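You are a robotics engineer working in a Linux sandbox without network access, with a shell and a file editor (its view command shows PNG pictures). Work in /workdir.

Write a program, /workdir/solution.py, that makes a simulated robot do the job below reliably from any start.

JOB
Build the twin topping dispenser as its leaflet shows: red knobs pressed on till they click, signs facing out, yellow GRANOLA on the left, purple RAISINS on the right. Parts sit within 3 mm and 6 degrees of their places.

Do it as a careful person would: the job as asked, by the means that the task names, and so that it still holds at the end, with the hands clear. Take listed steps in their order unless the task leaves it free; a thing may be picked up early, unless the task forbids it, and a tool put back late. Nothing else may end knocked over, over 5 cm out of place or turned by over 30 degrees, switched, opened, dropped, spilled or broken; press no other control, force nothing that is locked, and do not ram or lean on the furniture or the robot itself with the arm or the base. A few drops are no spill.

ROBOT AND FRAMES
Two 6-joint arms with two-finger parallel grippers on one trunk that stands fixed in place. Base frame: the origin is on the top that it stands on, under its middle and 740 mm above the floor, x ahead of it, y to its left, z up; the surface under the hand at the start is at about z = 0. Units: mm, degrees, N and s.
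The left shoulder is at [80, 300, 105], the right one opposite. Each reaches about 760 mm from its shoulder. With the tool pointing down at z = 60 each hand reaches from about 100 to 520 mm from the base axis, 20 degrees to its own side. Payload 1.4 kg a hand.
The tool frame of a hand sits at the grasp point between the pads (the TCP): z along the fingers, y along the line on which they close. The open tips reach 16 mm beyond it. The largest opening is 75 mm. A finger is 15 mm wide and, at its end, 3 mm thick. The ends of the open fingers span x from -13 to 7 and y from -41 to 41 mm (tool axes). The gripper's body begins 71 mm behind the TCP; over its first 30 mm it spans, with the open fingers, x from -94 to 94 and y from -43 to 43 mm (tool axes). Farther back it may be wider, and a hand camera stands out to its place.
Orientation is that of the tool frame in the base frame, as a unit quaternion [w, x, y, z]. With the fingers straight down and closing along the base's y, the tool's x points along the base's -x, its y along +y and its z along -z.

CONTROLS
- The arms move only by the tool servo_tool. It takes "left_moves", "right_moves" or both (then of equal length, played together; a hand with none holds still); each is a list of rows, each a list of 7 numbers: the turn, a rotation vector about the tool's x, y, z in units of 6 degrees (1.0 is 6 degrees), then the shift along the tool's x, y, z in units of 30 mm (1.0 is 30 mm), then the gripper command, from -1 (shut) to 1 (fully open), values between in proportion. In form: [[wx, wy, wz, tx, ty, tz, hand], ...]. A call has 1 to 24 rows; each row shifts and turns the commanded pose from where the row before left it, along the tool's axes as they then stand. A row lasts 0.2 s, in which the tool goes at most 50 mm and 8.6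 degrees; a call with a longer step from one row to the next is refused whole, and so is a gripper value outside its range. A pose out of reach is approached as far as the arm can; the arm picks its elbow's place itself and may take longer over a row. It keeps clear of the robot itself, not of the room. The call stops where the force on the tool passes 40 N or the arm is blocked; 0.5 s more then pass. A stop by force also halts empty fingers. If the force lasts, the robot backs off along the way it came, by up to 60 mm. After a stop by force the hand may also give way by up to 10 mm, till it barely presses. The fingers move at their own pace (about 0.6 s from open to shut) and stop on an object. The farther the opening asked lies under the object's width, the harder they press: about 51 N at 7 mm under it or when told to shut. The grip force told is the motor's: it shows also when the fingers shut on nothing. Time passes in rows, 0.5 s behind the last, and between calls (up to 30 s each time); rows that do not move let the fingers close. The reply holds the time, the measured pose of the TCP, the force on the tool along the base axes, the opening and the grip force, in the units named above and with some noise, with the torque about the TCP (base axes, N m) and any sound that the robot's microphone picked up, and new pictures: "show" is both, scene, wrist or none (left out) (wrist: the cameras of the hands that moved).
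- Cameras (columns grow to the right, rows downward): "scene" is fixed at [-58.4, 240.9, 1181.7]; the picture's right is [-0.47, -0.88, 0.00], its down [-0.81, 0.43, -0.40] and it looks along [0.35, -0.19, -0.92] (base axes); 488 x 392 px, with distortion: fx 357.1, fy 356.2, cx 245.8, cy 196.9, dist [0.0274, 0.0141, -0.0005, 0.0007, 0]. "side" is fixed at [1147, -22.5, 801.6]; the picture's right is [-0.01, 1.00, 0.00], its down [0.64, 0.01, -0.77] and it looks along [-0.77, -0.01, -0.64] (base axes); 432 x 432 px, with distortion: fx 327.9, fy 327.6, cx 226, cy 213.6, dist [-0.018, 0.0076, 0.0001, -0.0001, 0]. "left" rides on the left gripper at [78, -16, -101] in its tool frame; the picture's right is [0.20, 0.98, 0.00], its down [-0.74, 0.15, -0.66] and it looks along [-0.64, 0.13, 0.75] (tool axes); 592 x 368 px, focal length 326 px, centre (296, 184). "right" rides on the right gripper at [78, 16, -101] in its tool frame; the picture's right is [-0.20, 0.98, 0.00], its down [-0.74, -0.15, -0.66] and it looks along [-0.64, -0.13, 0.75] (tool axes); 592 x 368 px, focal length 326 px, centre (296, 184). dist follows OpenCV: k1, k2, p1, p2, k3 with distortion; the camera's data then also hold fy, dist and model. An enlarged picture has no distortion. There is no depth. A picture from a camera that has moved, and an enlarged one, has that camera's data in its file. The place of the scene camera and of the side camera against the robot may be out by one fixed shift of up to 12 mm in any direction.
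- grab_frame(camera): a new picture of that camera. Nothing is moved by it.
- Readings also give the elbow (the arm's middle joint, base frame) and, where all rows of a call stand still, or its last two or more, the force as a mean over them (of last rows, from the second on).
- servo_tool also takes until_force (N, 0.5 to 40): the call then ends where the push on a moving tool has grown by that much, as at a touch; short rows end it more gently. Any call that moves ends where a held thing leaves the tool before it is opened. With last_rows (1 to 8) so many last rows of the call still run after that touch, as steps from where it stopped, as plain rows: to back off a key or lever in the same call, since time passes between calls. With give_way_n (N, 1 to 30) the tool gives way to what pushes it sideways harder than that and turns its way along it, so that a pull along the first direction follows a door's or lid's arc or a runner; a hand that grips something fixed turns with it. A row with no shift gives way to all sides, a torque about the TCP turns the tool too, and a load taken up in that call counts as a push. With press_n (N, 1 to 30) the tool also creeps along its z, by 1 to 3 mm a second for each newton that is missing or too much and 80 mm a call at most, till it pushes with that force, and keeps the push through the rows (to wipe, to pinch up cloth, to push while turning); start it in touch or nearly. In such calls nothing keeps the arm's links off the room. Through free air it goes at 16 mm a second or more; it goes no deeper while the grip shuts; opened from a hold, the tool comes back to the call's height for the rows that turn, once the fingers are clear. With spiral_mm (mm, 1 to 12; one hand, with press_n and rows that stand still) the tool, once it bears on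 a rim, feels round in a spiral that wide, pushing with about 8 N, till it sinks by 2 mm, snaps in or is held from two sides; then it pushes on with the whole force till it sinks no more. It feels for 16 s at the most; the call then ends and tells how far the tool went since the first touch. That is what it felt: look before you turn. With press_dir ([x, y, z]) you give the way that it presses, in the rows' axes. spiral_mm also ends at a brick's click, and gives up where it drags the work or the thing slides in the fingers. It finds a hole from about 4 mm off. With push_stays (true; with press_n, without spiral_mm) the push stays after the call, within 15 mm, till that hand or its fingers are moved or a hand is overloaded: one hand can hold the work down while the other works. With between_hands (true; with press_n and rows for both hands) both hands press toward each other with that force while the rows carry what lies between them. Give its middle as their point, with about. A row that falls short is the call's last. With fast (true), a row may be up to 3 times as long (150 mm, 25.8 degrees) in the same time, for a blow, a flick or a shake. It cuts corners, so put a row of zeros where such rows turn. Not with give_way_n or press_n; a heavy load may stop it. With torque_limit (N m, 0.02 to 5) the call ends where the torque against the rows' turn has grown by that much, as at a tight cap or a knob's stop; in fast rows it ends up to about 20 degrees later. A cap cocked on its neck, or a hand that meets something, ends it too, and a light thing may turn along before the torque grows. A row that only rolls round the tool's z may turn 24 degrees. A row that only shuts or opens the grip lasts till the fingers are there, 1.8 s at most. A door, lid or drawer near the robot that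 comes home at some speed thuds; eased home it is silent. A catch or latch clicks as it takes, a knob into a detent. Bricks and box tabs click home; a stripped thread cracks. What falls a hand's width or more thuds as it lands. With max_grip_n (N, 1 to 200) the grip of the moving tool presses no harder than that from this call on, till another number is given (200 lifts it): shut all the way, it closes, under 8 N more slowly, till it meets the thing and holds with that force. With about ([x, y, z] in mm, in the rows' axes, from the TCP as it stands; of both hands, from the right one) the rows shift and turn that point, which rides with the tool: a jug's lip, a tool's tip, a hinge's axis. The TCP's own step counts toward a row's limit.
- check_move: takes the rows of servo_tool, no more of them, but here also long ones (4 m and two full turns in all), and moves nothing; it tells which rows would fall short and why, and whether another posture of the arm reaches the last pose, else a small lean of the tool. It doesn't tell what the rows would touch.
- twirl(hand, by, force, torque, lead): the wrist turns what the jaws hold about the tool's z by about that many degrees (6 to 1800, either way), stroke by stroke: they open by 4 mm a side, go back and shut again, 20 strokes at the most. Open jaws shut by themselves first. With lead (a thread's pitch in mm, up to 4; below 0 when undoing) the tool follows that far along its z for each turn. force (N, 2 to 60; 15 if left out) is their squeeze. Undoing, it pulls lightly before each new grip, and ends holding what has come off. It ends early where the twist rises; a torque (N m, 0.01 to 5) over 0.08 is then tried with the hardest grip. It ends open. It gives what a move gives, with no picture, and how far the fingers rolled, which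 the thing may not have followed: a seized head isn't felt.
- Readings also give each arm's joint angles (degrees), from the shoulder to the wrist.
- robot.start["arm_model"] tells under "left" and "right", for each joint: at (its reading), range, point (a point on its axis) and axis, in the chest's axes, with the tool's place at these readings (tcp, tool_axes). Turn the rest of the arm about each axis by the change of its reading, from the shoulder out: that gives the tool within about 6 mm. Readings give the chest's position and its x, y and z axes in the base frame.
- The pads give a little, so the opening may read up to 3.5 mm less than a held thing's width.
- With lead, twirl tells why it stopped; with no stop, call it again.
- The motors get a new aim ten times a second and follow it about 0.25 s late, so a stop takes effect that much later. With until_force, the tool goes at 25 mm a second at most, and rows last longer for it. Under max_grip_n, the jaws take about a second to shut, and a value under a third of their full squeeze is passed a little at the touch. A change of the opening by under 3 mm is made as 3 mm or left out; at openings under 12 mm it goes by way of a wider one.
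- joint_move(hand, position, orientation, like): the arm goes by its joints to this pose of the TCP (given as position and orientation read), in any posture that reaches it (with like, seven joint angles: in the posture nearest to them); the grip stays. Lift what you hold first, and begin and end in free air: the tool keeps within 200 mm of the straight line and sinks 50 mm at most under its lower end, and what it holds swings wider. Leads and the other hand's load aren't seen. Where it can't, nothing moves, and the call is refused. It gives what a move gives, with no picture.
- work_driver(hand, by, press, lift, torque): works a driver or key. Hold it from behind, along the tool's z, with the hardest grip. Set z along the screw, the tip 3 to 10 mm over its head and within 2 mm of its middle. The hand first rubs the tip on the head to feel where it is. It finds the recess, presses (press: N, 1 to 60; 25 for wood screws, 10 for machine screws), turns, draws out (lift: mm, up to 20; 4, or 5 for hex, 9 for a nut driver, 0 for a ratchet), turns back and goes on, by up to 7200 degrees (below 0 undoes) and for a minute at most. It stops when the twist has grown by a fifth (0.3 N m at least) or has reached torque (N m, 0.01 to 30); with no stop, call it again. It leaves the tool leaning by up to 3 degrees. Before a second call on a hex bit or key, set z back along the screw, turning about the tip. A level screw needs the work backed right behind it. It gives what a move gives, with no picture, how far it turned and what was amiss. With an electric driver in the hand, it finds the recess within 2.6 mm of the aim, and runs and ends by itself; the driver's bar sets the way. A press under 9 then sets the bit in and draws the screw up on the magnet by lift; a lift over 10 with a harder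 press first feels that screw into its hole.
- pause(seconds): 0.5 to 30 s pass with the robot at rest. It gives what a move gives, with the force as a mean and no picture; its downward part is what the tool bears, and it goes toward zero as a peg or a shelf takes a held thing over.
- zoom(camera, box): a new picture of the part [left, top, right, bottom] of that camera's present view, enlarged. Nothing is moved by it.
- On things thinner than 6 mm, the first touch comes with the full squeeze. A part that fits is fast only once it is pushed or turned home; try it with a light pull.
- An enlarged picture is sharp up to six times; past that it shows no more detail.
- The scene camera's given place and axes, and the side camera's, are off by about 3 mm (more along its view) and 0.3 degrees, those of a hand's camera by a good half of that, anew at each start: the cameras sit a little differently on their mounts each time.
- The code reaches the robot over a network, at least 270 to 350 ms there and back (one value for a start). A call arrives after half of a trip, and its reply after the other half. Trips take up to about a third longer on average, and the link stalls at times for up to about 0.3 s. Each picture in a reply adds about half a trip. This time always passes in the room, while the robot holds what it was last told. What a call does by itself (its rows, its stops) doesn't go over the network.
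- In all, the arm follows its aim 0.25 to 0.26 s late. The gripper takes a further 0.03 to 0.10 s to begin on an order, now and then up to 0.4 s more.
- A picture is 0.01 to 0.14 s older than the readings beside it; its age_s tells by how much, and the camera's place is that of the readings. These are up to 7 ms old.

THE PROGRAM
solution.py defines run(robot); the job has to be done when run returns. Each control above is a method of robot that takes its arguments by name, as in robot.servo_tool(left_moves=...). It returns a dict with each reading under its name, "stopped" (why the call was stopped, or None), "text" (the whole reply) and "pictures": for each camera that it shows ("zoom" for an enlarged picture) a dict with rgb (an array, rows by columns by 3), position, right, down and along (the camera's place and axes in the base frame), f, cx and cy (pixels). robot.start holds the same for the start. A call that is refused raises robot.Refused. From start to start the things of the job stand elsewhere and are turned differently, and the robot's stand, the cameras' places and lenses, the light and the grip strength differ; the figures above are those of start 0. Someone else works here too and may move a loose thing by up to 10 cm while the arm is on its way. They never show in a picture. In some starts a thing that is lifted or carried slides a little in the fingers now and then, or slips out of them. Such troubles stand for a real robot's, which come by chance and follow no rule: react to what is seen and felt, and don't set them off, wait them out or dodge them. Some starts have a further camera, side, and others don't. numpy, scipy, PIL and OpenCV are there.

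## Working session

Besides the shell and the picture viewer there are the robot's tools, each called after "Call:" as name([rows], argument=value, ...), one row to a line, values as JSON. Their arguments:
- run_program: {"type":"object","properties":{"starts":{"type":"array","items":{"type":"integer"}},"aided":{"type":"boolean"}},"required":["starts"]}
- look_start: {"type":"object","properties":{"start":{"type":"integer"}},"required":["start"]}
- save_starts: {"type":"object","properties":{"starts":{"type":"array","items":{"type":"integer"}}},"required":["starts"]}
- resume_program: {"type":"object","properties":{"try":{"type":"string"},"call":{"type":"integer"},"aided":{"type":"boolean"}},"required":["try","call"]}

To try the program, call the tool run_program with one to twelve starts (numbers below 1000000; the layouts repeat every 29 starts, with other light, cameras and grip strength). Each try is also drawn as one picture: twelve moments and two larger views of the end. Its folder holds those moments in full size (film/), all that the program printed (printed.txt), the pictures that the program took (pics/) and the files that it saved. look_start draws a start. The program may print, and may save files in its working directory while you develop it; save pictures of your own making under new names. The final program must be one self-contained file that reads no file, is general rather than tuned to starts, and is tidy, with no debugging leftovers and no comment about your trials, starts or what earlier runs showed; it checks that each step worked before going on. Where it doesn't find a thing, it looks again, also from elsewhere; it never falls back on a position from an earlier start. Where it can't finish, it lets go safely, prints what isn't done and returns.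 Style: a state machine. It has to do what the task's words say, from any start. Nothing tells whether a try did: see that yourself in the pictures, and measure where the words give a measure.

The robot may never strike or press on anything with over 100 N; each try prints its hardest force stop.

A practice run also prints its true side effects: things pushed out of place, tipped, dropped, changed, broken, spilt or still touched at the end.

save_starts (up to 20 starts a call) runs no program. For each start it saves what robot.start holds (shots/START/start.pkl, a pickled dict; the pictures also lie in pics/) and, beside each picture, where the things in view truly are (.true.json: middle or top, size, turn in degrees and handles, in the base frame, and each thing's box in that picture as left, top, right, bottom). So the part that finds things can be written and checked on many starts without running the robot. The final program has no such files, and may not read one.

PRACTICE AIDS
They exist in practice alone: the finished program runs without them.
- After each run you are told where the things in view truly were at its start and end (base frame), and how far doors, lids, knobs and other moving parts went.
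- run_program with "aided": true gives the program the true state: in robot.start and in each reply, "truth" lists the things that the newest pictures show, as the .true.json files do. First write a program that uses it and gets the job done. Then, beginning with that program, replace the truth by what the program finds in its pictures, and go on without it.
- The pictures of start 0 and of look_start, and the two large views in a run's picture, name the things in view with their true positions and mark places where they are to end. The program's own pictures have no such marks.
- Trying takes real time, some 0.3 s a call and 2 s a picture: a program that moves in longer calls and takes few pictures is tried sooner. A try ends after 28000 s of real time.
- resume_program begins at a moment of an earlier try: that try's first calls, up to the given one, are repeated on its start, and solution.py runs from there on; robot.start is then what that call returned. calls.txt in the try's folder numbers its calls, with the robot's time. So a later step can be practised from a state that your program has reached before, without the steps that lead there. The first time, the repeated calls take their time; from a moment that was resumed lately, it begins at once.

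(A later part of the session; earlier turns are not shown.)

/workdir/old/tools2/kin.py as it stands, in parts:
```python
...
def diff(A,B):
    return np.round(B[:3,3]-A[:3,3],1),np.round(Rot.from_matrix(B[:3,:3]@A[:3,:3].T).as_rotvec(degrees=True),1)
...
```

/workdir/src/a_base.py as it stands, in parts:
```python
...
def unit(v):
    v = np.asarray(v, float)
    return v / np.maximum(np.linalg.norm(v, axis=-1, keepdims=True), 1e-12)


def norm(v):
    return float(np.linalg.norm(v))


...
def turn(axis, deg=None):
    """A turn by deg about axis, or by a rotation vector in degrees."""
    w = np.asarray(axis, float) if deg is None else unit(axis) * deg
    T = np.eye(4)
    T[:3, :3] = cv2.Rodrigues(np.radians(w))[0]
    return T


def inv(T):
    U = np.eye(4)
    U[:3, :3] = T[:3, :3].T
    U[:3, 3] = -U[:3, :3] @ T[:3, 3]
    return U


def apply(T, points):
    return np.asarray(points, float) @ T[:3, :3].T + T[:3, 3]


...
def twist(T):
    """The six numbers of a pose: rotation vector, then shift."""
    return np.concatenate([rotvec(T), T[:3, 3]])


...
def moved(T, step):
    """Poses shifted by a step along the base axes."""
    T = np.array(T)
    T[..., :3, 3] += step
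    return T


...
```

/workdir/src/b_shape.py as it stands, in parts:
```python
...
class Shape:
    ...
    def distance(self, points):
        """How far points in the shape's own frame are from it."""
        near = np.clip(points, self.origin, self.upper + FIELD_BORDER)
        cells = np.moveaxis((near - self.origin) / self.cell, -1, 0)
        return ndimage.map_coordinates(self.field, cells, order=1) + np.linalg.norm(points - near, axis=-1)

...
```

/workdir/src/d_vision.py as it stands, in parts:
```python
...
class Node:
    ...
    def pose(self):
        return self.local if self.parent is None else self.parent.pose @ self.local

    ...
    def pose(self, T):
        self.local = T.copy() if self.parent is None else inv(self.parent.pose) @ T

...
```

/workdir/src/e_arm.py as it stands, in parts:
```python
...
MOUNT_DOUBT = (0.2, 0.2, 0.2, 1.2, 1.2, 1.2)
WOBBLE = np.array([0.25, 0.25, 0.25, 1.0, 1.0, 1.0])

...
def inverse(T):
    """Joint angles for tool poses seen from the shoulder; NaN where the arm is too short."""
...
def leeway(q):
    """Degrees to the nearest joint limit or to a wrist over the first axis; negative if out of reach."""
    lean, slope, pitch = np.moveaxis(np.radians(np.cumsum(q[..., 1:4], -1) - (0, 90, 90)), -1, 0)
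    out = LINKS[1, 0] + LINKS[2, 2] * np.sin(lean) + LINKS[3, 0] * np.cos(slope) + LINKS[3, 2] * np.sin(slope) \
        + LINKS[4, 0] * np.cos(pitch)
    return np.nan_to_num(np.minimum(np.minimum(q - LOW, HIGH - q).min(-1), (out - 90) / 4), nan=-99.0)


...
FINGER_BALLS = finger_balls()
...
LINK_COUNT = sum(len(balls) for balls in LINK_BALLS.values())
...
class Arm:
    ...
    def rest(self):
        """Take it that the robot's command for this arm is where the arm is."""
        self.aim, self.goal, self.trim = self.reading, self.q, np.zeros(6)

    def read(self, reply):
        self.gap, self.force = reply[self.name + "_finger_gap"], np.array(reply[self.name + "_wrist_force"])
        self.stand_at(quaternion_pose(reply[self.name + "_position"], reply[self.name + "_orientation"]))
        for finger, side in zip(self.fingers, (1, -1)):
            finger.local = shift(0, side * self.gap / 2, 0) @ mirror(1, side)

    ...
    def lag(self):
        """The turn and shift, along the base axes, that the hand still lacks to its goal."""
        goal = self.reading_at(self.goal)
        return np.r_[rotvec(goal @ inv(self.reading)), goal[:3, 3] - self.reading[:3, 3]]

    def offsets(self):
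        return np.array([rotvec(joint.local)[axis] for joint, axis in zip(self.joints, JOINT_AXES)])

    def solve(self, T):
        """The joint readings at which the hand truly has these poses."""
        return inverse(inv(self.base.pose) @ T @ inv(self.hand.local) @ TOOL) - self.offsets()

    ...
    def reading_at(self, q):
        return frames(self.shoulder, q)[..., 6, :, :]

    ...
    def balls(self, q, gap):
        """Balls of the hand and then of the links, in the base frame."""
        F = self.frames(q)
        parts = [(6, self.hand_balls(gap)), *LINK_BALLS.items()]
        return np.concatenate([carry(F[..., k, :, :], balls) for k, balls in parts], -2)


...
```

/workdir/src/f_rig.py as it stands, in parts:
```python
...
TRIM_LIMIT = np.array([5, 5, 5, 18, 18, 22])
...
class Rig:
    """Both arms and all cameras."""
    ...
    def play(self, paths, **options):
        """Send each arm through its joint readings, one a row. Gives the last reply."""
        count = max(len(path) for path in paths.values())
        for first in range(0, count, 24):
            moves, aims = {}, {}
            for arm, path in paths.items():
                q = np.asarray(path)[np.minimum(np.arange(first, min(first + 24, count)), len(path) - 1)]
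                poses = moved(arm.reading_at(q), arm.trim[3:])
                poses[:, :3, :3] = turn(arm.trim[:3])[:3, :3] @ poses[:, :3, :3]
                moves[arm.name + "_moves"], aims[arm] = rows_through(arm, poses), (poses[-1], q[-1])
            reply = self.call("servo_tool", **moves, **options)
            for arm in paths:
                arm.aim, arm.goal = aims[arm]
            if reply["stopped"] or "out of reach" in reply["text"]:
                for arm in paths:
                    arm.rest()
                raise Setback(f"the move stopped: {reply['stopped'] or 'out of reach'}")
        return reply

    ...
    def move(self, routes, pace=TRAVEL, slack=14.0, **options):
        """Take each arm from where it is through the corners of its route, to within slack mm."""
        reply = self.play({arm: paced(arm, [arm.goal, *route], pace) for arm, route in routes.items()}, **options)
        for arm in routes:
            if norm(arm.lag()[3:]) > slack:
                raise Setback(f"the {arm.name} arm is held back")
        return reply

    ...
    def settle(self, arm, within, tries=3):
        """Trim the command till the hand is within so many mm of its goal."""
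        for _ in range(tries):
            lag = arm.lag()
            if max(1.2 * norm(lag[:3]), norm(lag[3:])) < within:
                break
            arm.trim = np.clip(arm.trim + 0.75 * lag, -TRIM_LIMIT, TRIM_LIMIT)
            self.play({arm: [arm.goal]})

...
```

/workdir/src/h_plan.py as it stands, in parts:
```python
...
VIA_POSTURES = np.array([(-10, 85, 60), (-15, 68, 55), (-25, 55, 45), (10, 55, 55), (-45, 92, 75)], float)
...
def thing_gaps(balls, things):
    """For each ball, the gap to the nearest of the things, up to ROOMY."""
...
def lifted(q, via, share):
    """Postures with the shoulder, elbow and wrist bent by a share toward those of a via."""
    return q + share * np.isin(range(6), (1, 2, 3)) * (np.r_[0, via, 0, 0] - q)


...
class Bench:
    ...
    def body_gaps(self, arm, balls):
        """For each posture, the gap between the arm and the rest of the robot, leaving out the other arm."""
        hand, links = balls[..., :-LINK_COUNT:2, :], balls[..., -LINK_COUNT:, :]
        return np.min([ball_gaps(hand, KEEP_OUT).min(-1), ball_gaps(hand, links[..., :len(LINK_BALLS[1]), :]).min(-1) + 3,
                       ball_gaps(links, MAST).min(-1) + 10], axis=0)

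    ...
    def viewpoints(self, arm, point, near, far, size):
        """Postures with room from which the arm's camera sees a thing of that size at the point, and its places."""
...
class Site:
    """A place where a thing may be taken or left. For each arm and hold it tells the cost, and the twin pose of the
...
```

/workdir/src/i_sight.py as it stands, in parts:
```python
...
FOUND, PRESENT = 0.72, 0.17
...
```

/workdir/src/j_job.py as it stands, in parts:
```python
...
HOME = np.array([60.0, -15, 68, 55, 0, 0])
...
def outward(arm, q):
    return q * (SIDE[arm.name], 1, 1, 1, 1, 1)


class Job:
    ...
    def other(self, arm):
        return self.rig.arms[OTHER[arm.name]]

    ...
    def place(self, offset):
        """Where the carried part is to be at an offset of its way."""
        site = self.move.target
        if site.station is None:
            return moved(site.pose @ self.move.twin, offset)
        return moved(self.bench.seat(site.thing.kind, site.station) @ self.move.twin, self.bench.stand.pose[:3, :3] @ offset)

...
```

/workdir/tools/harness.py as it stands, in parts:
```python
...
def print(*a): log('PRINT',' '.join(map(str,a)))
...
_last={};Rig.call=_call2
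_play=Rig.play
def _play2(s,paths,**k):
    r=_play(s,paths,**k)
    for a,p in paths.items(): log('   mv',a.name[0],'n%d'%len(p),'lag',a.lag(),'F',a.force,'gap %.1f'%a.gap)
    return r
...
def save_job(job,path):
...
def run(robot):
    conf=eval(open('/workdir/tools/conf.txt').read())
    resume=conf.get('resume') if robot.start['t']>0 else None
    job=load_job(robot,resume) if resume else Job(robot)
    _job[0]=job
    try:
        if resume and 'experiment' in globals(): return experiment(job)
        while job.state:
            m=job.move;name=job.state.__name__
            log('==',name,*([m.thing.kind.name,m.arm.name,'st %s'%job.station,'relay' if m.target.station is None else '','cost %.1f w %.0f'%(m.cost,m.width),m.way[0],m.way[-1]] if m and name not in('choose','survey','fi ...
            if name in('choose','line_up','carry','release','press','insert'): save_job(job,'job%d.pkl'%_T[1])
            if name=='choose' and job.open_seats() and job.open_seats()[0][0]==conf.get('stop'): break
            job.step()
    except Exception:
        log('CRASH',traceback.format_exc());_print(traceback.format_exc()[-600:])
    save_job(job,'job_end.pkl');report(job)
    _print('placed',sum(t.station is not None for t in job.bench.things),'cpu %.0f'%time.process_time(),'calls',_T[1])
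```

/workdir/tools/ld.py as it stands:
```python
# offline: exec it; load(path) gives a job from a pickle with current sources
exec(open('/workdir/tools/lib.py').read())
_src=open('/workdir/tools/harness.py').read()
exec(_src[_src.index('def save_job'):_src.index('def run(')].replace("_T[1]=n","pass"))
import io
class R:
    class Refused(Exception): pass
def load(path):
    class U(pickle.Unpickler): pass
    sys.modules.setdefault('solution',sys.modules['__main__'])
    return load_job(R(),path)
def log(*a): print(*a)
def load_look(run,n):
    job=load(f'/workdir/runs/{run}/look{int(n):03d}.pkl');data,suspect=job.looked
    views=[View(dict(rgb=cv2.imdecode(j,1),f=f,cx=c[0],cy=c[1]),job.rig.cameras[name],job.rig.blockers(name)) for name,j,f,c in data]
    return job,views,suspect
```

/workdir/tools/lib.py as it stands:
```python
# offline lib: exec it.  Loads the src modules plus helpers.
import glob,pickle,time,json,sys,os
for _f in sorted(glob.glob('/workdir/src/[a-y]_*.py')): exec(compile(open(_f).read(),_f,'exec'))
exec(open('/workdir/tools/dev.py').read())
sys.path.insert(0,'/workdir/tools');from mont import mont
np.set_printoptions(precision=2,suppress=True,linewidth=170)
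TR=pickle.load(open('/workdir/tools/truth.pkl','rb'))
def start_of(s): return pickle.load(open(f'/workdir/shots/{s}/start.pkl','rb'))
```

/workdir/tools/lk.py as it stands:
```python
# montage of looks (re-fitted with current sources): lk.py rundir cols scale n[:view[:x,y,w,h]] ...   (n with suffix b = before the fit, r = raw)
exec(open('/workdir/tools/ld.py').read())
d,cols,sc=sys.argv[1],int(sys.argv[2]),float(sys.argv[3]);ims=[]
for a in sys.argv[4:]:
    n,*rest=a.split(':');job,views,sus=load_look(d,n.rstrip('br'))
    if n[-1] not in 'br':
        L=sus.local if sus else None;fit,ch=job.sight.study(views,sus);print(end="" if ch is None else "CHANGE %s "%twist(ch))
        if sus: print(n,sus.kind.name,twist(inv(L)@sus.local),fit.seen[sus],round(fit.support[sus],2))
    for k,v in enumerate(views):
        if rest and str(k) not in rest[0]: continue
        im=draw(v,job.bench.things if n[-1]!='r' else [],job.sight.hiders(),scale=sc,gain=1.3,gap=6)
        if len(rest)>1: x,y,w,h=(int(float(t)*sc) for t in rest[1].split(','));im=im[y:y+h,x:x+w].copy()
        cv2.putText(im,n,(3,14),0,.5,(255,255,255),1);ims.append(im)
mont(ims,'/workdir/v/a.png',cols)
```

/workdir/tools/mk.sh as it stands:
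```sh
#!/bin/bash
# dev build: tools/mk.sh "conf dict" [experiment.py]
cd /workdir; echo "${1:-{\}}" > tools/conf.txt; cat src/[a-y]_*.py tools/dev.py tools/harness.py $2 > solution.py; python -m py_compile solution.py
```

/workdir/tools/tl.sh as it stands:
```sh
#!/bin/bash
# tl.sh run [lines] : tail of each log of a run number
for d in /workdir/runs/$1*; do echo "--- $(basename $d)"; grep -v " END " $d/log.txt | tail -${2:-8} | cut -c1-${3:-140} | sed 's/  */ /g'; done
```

```bash
cd /workdir && python tools/lk.py 015_start3 3 1 2 3; cp v/a.png v/b.png; python tools/lk.py 015_start6 3 1 30 ; python - <<'E'
import cv2,numpy as np
a,b=cv2.imread('/workdir/v/b.png'),cv2.imread('/workdir/v/a.png');w=1184
f=lambda i:np.pad(i[:,:w],((0,0),(0,max(0,w-i.shape[1])),(0,0)))
cv2.imwrite('/workdir/v/a.png',np.vstack([f(a),f(b)]))
E
grep -E "==|miss" runs/015_start6/log.txt | cut -c1-90 | sed 's/  */ /g' | sed -n 5,32p; grep -A4 "== carry" runs/015_start6/log.txt | cut -c1-100
```

```text
2 pan [ 0.01  0.    0.11  0.06 -0.06 -0.01] 95 0.53
3 pan [-0.59  0.58  0.92 -1.71  0.7   0.68] 40 0.56
30 pan [-0.02  0.08  0.08 -0.11 -0.14  0.01] 34 0.61
 98.6 c34 == choose cpu 13
 98.6 c36 == approach pan right st 0 cost 1.1 w 27 [ 0.0 -92.0 40.0] [0.0 0.0 0.0] cpu
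 105.9 c39 == choose cpu 16
 105.9 c41 == approach pan right st 0 relay cost 6.1 w 2 [ 0.0 0.0 20.0] [0.0 0.0 0.0] cp
 117.6 c46 == grasp pan right st 0 relay cost 6.1 w 2 [ 0.0 0.0 20.0] [0.0 0.0 0.0] cpu 2
 127.0 c53 == carry pan right st 0 relay cost 6.1 w 2 [ 0.0 0.0 20.0] [0.0 0.0 0.0] cpu 2
 140.7 c58 == set_down pan right st 0 relay cost 5.0 w 2 [ 0.0 0.0 20.0] [0.0 0.0 0.0] cp
 149.6 c66 == choose cpu 22
 149.6 c68 == approach pan left st 0 cost 0.9 w 27 [-120.0 -20.0 40.0] [0.0 0.0 0.0] c
 171.4 c76 == grasp pan left st 0 cost 0.9 w 27 [-120.0 -20.0 40.0] [0.0 0.0 0.0] cpu 
 180.3 c82 == carry pan left st 0 cost 0.9 w 27 [-120.0 -20.0 40.0] [0.0 0.0 0.0] cpu 
 196.1 c88 == line_up pan left st 0 cost 0.9 w 27 [-120.0 -20.0 40.0] [0.0 0.0 0.0] cp
 197.1 c91 miss [-120.0 -20.0 40.0] [ 3.2 -3.6 1.0]
 201.0 c95 miss [-120.0 -20.0 40.0] [ 0.7 -2.7 0.6]
 201.0 c95 == line_up pan left st 0 cost 0.9 w 27 [-120.0 -20.0 40.0] [0.0 0.0 0.0] cp
 207.2 c98 miss [ 0.0 -7.0 40.0] [ 3.5 -2.6 0.4]
 209.7 c101 miss [ 0.0 -7.0 40.0] [ 1.3 -2.0 0.2]
 209.7 c101 == line_up pan left st 0 cost 0.9 w 27 [-120.0 -20.0 40.0] [0.0 0.0 0.0] c
 215.4 c106 miss [ 0.0 -7.0 10.0] [ 1.8 -1.0 0.2]
 219.1 c110 miss [ 0.0 -7.0 10.0] [ 1.7 -0.4 0.2]
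 224.2 c115 miss [ 0.0 -7.0 10.0] [ 1.3 -1.2 0.3]
 226.6 c118 miss [ 0.0 -7.0 10.0] [1.3 0.8 0.4]
 231.4 c123 miss [ 0.0 -7.0 10.0] [ 0.7 -2.7 0.4]
 236.1 c128 miss [ 0.0 -7.0 10.0] [ 1.0 -1.9 0.3]
 236.1 c128 == insert pan left st 0 cost 0.9 w 27 [-120.0 -20.0 40.0] [0.0 0.0 0.0] cp
 239.2 c129 miss [ 0.0 -7.0 1.0] [1.7 2.6 0.3]
 240.7 c130 miss [0.0 0.0 0.0] [5.4 3.0 0.2]
 242.1 c131 == line_up pan left st 0 cost 0.9 w 27 [-120.0 -20.0 40.0] [0.0 0.0 0.0] c
 127.0 c53 == carry pan right st 0 relay cost 6.1 w 2 [ 0.0  0.0 20.0] [0.0 0.0 0.0] cpu 20
 137.8 c56    mv r n35 lag [-0.7 -0.5  0.2 -0.0 -2.0  1.7] F [-0.9 -0.6  0.2] gap 1.9
 137.8 c57   CHANGE [ 1.2  2.3  0.0 -1.0  0.9 -5.4]
 137.8 c57   look7 ri 0.1s d [-0.1 -0.3 -0.1  0.1  0.6 -0.5] *127/0.38 
 137.8 c57   CHANGE [ 1.2  2.3  0.0 -1.0  0.9 -5.4]
--
 180.3 c82 == carry pan left st 0  cost 0.9 w 27 [-120.0  -20.0   40.0] [0.0 0.0 0.0] cpu 24
 191.9 c85    mv l n40 lag [ 0.6 -0.3  0.4  2.7 -1.1 -0.9] F [-0.8 -2.7  2.1] gap 27.3
 193.0 c86    mv l n1 lag [-0.5 -0.5 -0.0  0.8 -1.9  3.6] F [-0.5  0.5 -1.3] gap 27.3
 193.0 c87   look15 le 0.1s d [ 0.2 -0.1 -0.0  0.0  0.0  0.2] *46/0.59 sta 270/0.52
 196.1 c88    mv l n7 lag [-0.6 -0.1 -0.3 -1.9  0.5  0.6] F [-0.7  1.3  1.1] gap 27.3
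```

View /workdir/v/a.png

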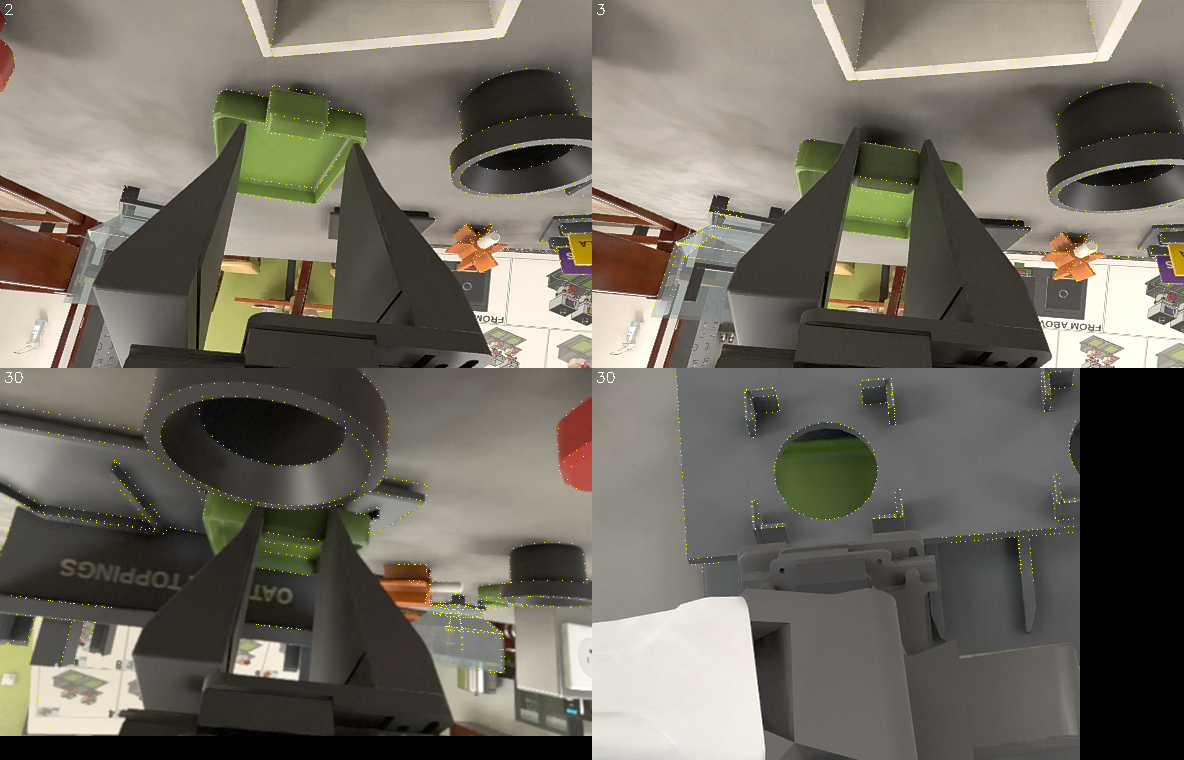

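```bash
cd /workdir && cat > tools/x1.py <<'E'
def run(robot):
    rig=Rig(robot);rng=np.random.default_rng(1);out=[];A=list(rig.arms.values())
    rig.move({a:[lifted(a.q,VIA_POSTURES[0],1),outward(a,HOME)] for a in A})
    P={'left':np.array([70,45,70,20,10,20.]),'right':np.array([-70,0,105,55,20,-40.])}
    rig.move({a:[P[a.name]] for a in A})
    def go(dz,n=1,tag=''):
        paths={}
        for a in A:
            T=a.reading_at(a.goal);paths[a]=[inverse(inv(a.shoulder)@moved(T,np.asarray(dz,float)*(k+1)/n)) for k in range(n)]
        r=_play(rig,paths);out.append((tag,dz,n,r['t'],[(a.goal,a.q,a.lag(),a.force) for a in A]))
    for dz in [10,0,0,0,-10,0,0,0]+[1]*6+[-1]*6+[0,0,2,-2,2,-2,3,-3,3,-3,0,0,5,-5,5,-5]: go(Z*dz,1,'z')
    for dz in [10,-10,10,-10,-10,10]: go(Z*dz,5,'slow');go(Z*0,1,'slow');go(Z*0,6,'slow')
    for dz in [10,0,0,-10,0,0]+[1]*5+[-1]*5+[2,-2,2,-2]: go(X*dz,1,'x')
    pickle.dump(out,open('probe.pkl','wb'))
E
tools/mk.sh "{}" tools/x1.py
```

```text
(no output)
```

Call:
run_program(starts=[3])

```text
start 3: the program ran to its end; ended at 97 s after 76 calls; force stops 0; side effects: none; picture: runs/016_start3/film.png
truly, at the start (base frame, mm): dispenser stand middle [233.0, 67.0, 54.0], turned -177.0 degrees; catch pan middle [385.0, 440.0, 11.0], turned 174.0 degrees; black chute middle [185.0, 254.0, 19.0], turned 143.0 degrees; wheel housing middle [377.0, 317.0, 20.0], turned -92.0 degrees; paddle wheel middle [466.0, 188.0, 21.0], turned -81.0 degrees; clear hopper middle [555.0, 510.0, 53.0], turned -149.0 degrees; granola sign middle [437.0, 72.0, 22.0], turned -67.0 degrees; hopper cover middle [485.0, 295.0, 16.0], turned -90.0 degrees; catch pan middle [326.0, -196.0, 11.0], turned -105.0 degrees; black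 chute middle [277.0, -83.0, 19.0], turned 52.0 degrees; wheel housing middle [178.0, -160.0, 20.0], turned -173.0 degrees; paddle wheel middle [482.0, -14.0, 21.0], turned -85.0 degrees; clear hopper middle [455.0, -343.0, 53.0], turned -122.0 degrees; raisins sign middle [484.0, 93.0, 22.0], turned -67.0 degrees; hopper cover middle [485.0, -115.0, 16.0], turned -90.0 degrees; red knob middle [203.0, 373.0, 15.0], turned 22.0 degrees
truly, at the end (base frame, mm): dispenser stand middle [233.0, 67.0, 54.0], turned -177.0 degrees; catch pan middle [385.0, 440.0, 11.0], turned 174.0 degrees; black chute middle [185.0, 254.0, 19.0], turned 143.0 degrees; wheel housing middle [377.0, 317.0, 20.0], turned -92.0 degrees; paddle wheel middle [466.0, 188.0, 21.0], turned -81.0 degrees; clear hopper middle [555.0, 510.0, 53.0], turned -149.0 degrees; granola sign middle [437.0, 72.0, 22.0], turned -67.0 degrees; hopper cover middle [485.0, 295.0, 16.0], turned -90.0 degrees; catch pan middle [326.0, -196.0, 11.0], turned -105.0 degrees; black chute middle [277.0, -83.0, 19.0], turned 52.0 degrees; wheel housing middle [178.0, -160.0, 20.0], turned -173.0 degrees; paddle wheel middle [482.0, -14.0, 21.0], turned -85.0 degrees; clear hopper middle [455.0, -343.0, 53.0], turned -122.0 degrees; raisins sign middle [484.0, 93.0, 22.0], turned -67.0 degrees; hopper cover middle [485.0, -115.0, 16.0], turned -90.0 degrees; red knob middle [203.0, 373.0, 15.0], turned 22.0 degrees
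```

```bash
cd /workdir && python - <<'E'
import pickle,numpy as np,glob
out=pickle.load(open(sorted(glob.glob('runs/*/probe.pkl'))[-1],'rb'))
f=lambda v,p:' '.join(p%x for x in v)
for tag,dz,n,t,A in out:
    print('%-4s%3d n%d |'%(tag,dz.sum(),n),' | '.join(f(lag[3:],'%4.1f')+' ;'+f((g-q)*100,'%3.0f') for g,q,lag,F in A))
E
```

```text
z    10 n1 | -3.0  1.5  2.6 ; 18  -6 -31  16  51   6 | -0.1 -1.0  2.1 ;-28  26 -73  63  50 -56
z     0 n1 | -1.8  0.9  2.7 ;  6  -8 -34  27  49   3 | -0.2 -1.2  1.3 ;-31  30 -58  44  49 -48
z     0 n1 | -1.8  0.9  2.7 ;  6  -8 -34  27  49   3 | -0.2 -1.2  1.3 ;-31  30 -58  44  49 -48
z     0 n1 | -1.8  0.8  2.6 ;  3  -0 -50  47  56   8 | -0.2 -1.1  1.2 ;-30  28 -54  42  49 -47
z   -10 n1 | -1.6 -0.9 -5.0 ; -2  41  19  -2  49   5 |  0.2 -0.9 -0.9 ;-22  26  -4  -9  46 -39
z     0 n1 | -1.8 -0.8 -5.4 ;  0  43  24 -10  47   7 |  0.1 -1.0 -1.0 ;-24  27  -3 -10  47 -41
z     0 n1 | -1.8 -0.7 -5.3 ;  1  45  18  -6  47   7 |  0.1 -1.0 -1.0 ;-24  27  -3 -10  47 -41
z     0 n1 | -1.7 -0.7 -5.2 ; -0  45  15  -3  47   7 |  0.1 -1.0 -1.0 ;-24  27  -3 -10  47 -41
z     1 n1 | -1.8 -0.7 -4.1 ;  1  28  30 -15  46   9 |  0.1 -1.0  0.0 ;-24  27 -26  12  47 -41
z     1 n1 | -1.8 -0.7 -3.2 ;  1  23  17   3  46   9 | -0.2 -0.8  0.4 ;-23  26 -36  29  35 -32
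z     1 n1 | -1.7 -0.6 -2.6 ;  0  23   2  17  46   8 | -0.1 -0.9  1.2 ;-23  14 -39  29  40 -40
z     1 n1 | -1.6 -0.3 -1.1 ; -0  22 -28  45  49   4 | -0.1 -0.9  0.8 ;-22  29 -48  39  37 -42
z     1 n1 | -1.2  0.2  0.2 ;  1  10 -25  28  37  13 |  0.0  0.5 -0.3 ;-13  11  -7  23  37 -26
z     1 n1 | -1.3 -0.2 -0.2 ;  0   2  -0  12  37  12 |  0.2  0.7  0.1 ;-11  -8   8  10  42 -28
z    -1 n1 | -1.5 -0.2 -1.8 ; -1  17   5   1  49   4 |  0.0  0.3 -0.7 ;-17  -1  18  -6  44 -34
z    -1 n1 | -1.1 -0.2 -2.4 ; -2  14  29 -29  39  11 |  0.2  0.5 -1.6 ;-12  -4  42 -28  43 -30
z    -1 n1 | -1.6  0.2 -3.0 ;  2  20  37 -48  47   8 | -0.7 -0.4 -1.9 ;-34  10  34 -28  48 -40
z    -1 n1 | -1.8  0.0 -3.9 ;  3  29  32 -39  46   7 |  0.1 -0.3 -1.2 ;-17 -11  44 -50  37 -19
z    -1 n1 | -0.8  0.1 -2.8 ; -4  26  17 -29  40   9 |  0.1  0.2 -1.7 ;-16   2  38 -29  44 -33
z    -1 n1 | -1.6  0.1 -4.2 ;  4  40  15 -24  39   4 |  0.4 -0.6 -1.9 ;-18   7  41 -53  47 -31
z     0 n1 | -1.6  0.1 -4.1 ;  4  40  13 -22  39   4 |  0.5 -0.5 -1.8 ;-15   5  41 -53  43 -18
z     0 n1 | -1.6  0.1 -4.0 ;  4  39  12 -20  39   4 |  0.5 -0.6 -1.8 ;-16   7  39 -53  43 -18
z     2 n1 | -1.0 -0.1 -2.4 ; -3  32 -12  12  44  -1 |  0.8 -0.5  0.2 ;-10   6  -6  -8  44 -24
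z    -2 n1 | -1.6  0.0 -3.8 ;  1  45  -8   5  46   9 |  0.9 -0.5 -0.5 ; -8   7  10 -25  43 -22
z     2 n1 | -2.1  0.1 -2.2 ;  7  35 -27  34  41  13 |  1.1 -0.7  1.4 ; -6  12 -38  17  42 -19
z    -2 n1 | -1.7 -0.1 -3.6 ;  2  41  -5   6  45   9 |  1.3 -0.5 -0.7 ; -4  19   2 -19  51 -30
z     3 n1 | -1.5  0.3 -0.7 ;  1  24 -32  32  48   6 |  0.1 -0.5  1.1 ;-17   7 -29  24  37 -34
z    -3 n1 | -1.6 -0.1 -3.3 ;  7  35  -3   7  23  16 |  0.1 -0.3 -1.7 ;-16   4  37 -40  37 -32
z     3 n1 | -1.0  0.7  0.4 ;  0  23 -51  42  37  13 |  0.8 -0.3  0.9 ; -8   2 -17   7  43 -22
z    -3 n1 | -1.5 -0.1 -3.0 ;  0  39 -17  20  47   8 |  0.4  0.1 -2.1 ;-17   1  50 -48  53 -31
z     0 n1 | -1.5 -0.1 -3.0 ;  0  39 -17  20  47   8 |  0.6 -0.2 -1.4 ;-10  14  20 -25  42 -27
z     0 n1 | -1.5 -0.1 -2.9 ; -0  25  16 -18  49   5 |  0.6 -0.3 -1.4 ;-10  16  18 -24  42 -28
z     5 n1 | -1.3  0.4  0.5 ; -0   8 -22  20  45  16 |  0.4 -0.5  1.2 ;-17   4 -26  17  46 -31
z    -5 n1 | -1.6 -0.4 -3.7 ; -0  35   7  -0  47   8 |  0.6  0.2 -1.7 ; -7   5  35 -32  41 -24
z     5 n1 | -1.1  0.6  0.5 ;  1   5 -12   2  39  10 |  0.1 -0.5  1.7 ;-19  -7 -25  17  38 -21
z    -5 n1 | -1.8 -0.4 -3.1 ;  2  16  37 -30  48   6 | -0.1 -0.1 -1.1 ;-18  -2  29 -27  35 -23
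slow 10 n5 | -0.6  0.9  4.3 ; -7 -19 -42  30  54   6 |  0.6 -0.6  1.6 ;-14   8 -39  25  45 -28
slow  0 n1 | -0.6  0.8  4.3 ; -7 -21 -38  28  54   5 |  0.6 -0.6  1.6 ;-14   8 -39  25  45 -28
slow  0 n6 | -0.6  0.8  4.2 ; -1 -20 -41  34  32   7 |  0.6 -0.6  1.5 ;-14   8 -37  23  45 -28
slow-10 n5 | -1.4 -0.4 -3.3 ;  0  14  48 -46  41   3 |  0.7 -0.6 -1.5 ;-12   8  31 -46  45 -26
slow  0 n1 | -1.3 -0.4 -3.3 ; -1  15  47 -45  42   2 |  0.9 -0.5 -1.4 ; -8   7  30 -47  41 -10
slow  0 n6 | -1.3 -0.4 -3.2 ; -1  14  45 -43  42   2 |  0.9 -0.5 -1.4 ; -8   7  30 -47  41 -10
slow 10 n5 | -0.8  0.7  4.3 ;  1 -25 -35  33  31   9 |  0.7 -0.2  1.5 ; -8  14 -46  41  41 -25
slow  0 n1 | -0.8  0.7  4.3 ;  1 -25 -35  33  31   9 |  0.7 -0.2  1.4 ; -8  14 -44  38  41 -25
slow  0 n6 | -0.8  0.6  4.1 ;  0 -27 -28  27  31   8 |  0.7 -0.1  1.4 ; -7  12 -42  38  41 -24
slow-10 n5 | -0.9  0.1 -2.5 ; -0  17  29 -40  30  10 |  1.1 -0.1 -2.0 ;  0  15  33 -42  38 -17
slow  0 n1 | -1.0  0.2 -2.5 ;  1  19  26 -39  29  11 |  0.6 -0.3 -1.9 ;-10  16  29 -36  42 -28
slow  0 n6 | -1.0  0.2 -2.4 ;  1  18  25 -37  29  11 |  0.7 -0.3 -1.8 ; -9  16  26 -34  41 -26
slow-10 n5 | -0.6 -1.4 -5.0 ; -9  24  55 -38  34   5 |  0.3 -0.2 -2.2 ;-11   5  48 -54  33 -17
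slow  0 n1 | -1.1 -0.6 -3.7 ; -4  30  19 -14  41   3 |  0.3 -0.2 -2.2 ;-11   5  48 -54  33 -17
slow  0 n6 | -1.0 -0.6 -3.6 ; -5  30  16 -11  42   2 |  0.3 -0.2 -2.1 ;-11   5  46 -52  33 -17
slow 10 n5 | -1.7  1.1  5.1 ;  8 -35 -31  29  39   4 |  0.7 -0.2  1.2 ; -4   4 -28  22  33 -21
slow  0 n1 | -0.5  0.7  4.5 ; -8 -26 -34  29  55   4 |  0.7 -0.1  1.2 ; -4   2 -26  22  33 -20
slow  0 n6 | -0.5  0.6  4.4 ; -3 -28 -33  34  34   6 |  0.7 -0.1  1.2 ; -4   2 -26  22  33 -20
x    10 n1 |  1.0 -1.5 -3.8 ;-27  46 -24  42  54 -30 |  0.8 -2.1  0.1 ; -4  18 -14 -37  10  -9
x     0 n1 |  1.0 -1.5 -4.1 ;-27  47 -19  37  54 -30 |  0.9 -2.1  0.0 ; -3  19 -12 -39   9  -7
x     0 n1 |  0.9 -1.5 -4.1 ;-26  46 -17  36  53 -29 |  0.9 -2.1  0.0 ; -3  19 -12 -39   9  -7
x   -10 n1 | -1.3  0.8  3.6 ; 11 -25 -23  22  12   0 | -1.1  1.9 -0.2 ;-26 -41  47   7  45 -32
x     0 n1 | -1.4  0.6  4.4 ; 14 -45  -2  11  -1  10 | -1.2  1.9 -0.1 ;-28 -42  45  10  46 -34
x     0 n1 | -1.4  0.6  4.4 ; 14 -45  -2  11  -1  10 | -1.2  1.9 -0.1 ;-28 -42  45  12  48 -45
x     1 n1 | -0.6  0.6  4.4 ;  6 -38 -15  18   5   4 | -0.8  1.4 -0.1 ;-24 -29  33   8  44 -30
x     1 n1 |  0.0  0.9  3.9 ;  0 -25 -25  11  11  -4 | -0.2  1.3  0.0 ;-14 -23  25   7  41 -20
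x     1 n1 | -0.3  0.8  3.3 ;  3 -12 -43  34  14 -14 |  0.8  0.9 -0.1 ;  7  -4   6   7  25  -2
x     1 n1 |  0.7  0.8  3.3 ; -8  -3 -59  43  21 -21 |  0.8  0.3  0.1 ;  5 -14  17 -19  21  -0
x     1 n1 |  0.8  0.4  1.7 ;-14   6 -43  28  36 -33 |  0.2 -0.5  0.0 ; -6   4  -2  -9  13  -3
x    -1 n1 |  0.6  0.0  1.6 ;-12  -5 -21  18  29 -18 |  0.0 -0.1 -0.1 ; -7  -6  10 -10  16 -15
x    -1 n1 | -0.4  0.0  1.4 ;  4 -16  -0   6   3 -13 | -0.5  0.1 -0.1 ;-18  -4   6   5  27 -27
x    -1 n1 | -0.6 -0.3  1.5 ;  5 -25  14   1   2 -12 | -1.0  0.4  0.0 ;-25 -13  13  10  29 -34
x    -1 n1 | -0.9 -0.3  1.5 ;  8 -31  26  -8  -4   0 | -1.0  0.3  0.5 ;-31 -16   7  14  40 -37
x    -1 n1 | -0.7 -0.4  2.3 ;  6 -47  44 -25  -3  -0 | -0.9  0.6  0.2 ;-28 -22  19   8  41 -45
x     2 n1 |  0.3  0.1  2.3 ; -6 -19  -8   9  13  -6 |  0.5  0.4  0.3 ; -4  -9   6  -1  30  -9
x    -2 n1 | -1.0  0.1  2.3 ; 11 -38  28 -18  -6   4 | -0.6  0.9  0.3 ;-20 -26  22   7  39 -37
x     2 n1 |  0.4  0.0  2.6 ; -7 -22 -10  13  14  -7 |  0.4  0.2  0.2 ; -7  -6   4  -2  32 -12
x    -2 n1 | -0.7 -0.2  2.4 ;  4 -36  19  -3   7   1 | -0.3  0.7  0.3 ;-16 -20  16   4  35 -22
```

```bash
cd /workdir && cat > tools/sub.py <<'E'
def sub(p,old,new,end=None):
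    p='/workdir/'+p if '/' in p else __import__('glob').glob('/workdir/src/%s_*.py'%p)[0]
    s=open(p).read()
    assert old in s,'NOT FOUND: '+old
    i=s.index(old);j=i+len(old) if end is None else (len(s) if end=='' else s.index(end,i))
    open(p,'w').write(s[:i]+new+s[j:])
E
python - <<'E'
exec(open('/workdir/tools/sub.py').read())
sub('e','WOBBLE = ','FRICTION = np.array([0.13, 0.24, 0.3, 0.3, 0.18, 0.16])\nWOBBLE = ')
sub('e','        self.aim, self.goal, self.trim = self.reading, self.q, np.zeros(6)\n','''        self.aim, self.goal, self.trim, self.heading = self.reading, self.q, np.zeros(6), np.zeros(6)

    def commands(self, path):
        """Poses that lead the hand through joint readings: friction makes each joint trail in the way it last went."""
        leads = []
        for step in np.diff([self.q, *path], axis=0):
            self.heading = np.clip(self.heading + step / (0.25 * FRICTION), -1, 1)
            leads.append(FRICTION * self.heading)
        poses = moved(self.reading_at(path + leads), self.trim[3:])
        poses[:, :3, :3] = turn(self.trim[:3])[:3, :3] @ poses[:, :3, :3]
        return poses
''')
sub('e','    def offsets(self):','''    def stray(self):
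        """How far the load, or else the fingers, are from where the goal has them."""
        points = FINGER_BALLS[:15, :3] if self.load is None else apply(self.load.local, self.load.shape.skin)
        return float(np.linalg.norm(apply(self.reading_at(self.goal), points) - apply(self.reading, points), axis=1).mean())

    def offsets(self):''')
sub('f','                poses = moved(arm.reading_at(q)','                poses = arm.commands(q)\n','                moves[arm.name')
sub('f','            lag = arm.lag()\n','''            if arm.stray() < within:
                break
            arm.trim = np.clip(arm.trim + 0.55 * arm.lag(), -TRIM_LIMIT, TRIM_LIMIT)
''','            self.play({arm: [arm.goal]})')
sub('tools/harness.py','    r=_play(s,paths,**k)\n','''    q0={a:a.q for a in paths};r=_play(s,paths,**k)
    for a,p in paths.items(): _moves.append((a.name,len(p),q0[a],a.goal,a.q,inverse(inv(a.shoulder)@a.aim),a.heading,a.trim,a.lag(),a.stray(),a.load is not None,_job[0].state.__name__ if _job[0] else ''))
''')
sub('tools/harness.py','_play=Rig.play','_moves=[];_play=Rig.play')
sub('tools/harness.py',"    save_job(job,'job_end.pkl')","    pickle.dump(_moves,open('moves.pkl','wb'));save_job(job,'job_end.pkl')")
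E
cat > /tmp/d.py <<'E'
exec(open('/workdir/tools/ld.py').read())
job=load('runs/015_start3/job44.pkl');b=job.bench;m=job.move;arm=m.arm;th=m.thing
print(twist(inv(m.hold)@inv(th.local)))
holds=[(inv(th.local),m.width,0.)];s=Site(b,th,holds,station=0);print(s.cost)
tool=s.pose@inv(th.local);balls=arm.balls(arm.solve(tool),36.);own=balls[:-LINK_COUNT]
print(leeway(arm.solve(tool)),(thing_gaps(balls,s.others)-np.minimum(balls[:,3],12)/2).min(),b.body_gaps(arm,balls),(th.shape.distance(apply(inv(s.pose),own[:,:3]))-own[:,3]).min())
for f in ('015_start6/job82','015_start0/job47'):
  try: job=load('runs/%s.pkl'%f)
  except Exception as e: print(e);continue
  b=job.bench;arm=job.move.arm;other=job.other(arm);th=job.move.thing
  point=job.place(job.move.way[-3])[:3,3];q,e=b.viewpoints(other,point,260,720,.8*th.shape.radius+25);print(len(q),point,np.percentile(unit(e-point)[:,2],[0,50,100]) if len(q) else '')
E
python /tmp/d.py; grep -h "== carry" runs/015_start0/log.txt | cut -c1-60
```

```text
[ 0.94 -0.45  0.54  4.21 -0.33  3.86]
[[inf]
 [inf]]
40.91205365854065 -0.3888072967529297 126.0778204177659 2.317600727081299
106 [ 290.39 -109.2    18.97] [0.22 0.75 1.  ]
[Errno 2] No such file or directory: 'runs/015_start0/job47.pkl'
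 116.9 c49 == carry pan left st 0  cost 0.8 w 27 [120.0 -20.
 196.2 c104 == carry pan right st 1  cost 1.9 w 27 [-120.0  
```

```bash
cd /workdir; wc -l src/*.py; ls runs | tail -20
```

```text
   120 src/a_base.py
   168 src/b_shape.py
   134 src/c_models.py
   336 src/d_vision.py
   190 src/e_arm.py
   184 src/f_rig.py
    97 src/g_kinds.py
   333 src/h_plan.py
   215 src/i_sight.py
   332 src/j_job.py
  2109 total
008_start3
008_start8
009_start0
009_start13
009_start3
010_start0
010_start13
011_start0
011_start1
012_start0
012_start2
013_start0
013_start4
014_start0
015_start0
015_start3
015_start5
015_start6
015_start7
016_start3
```

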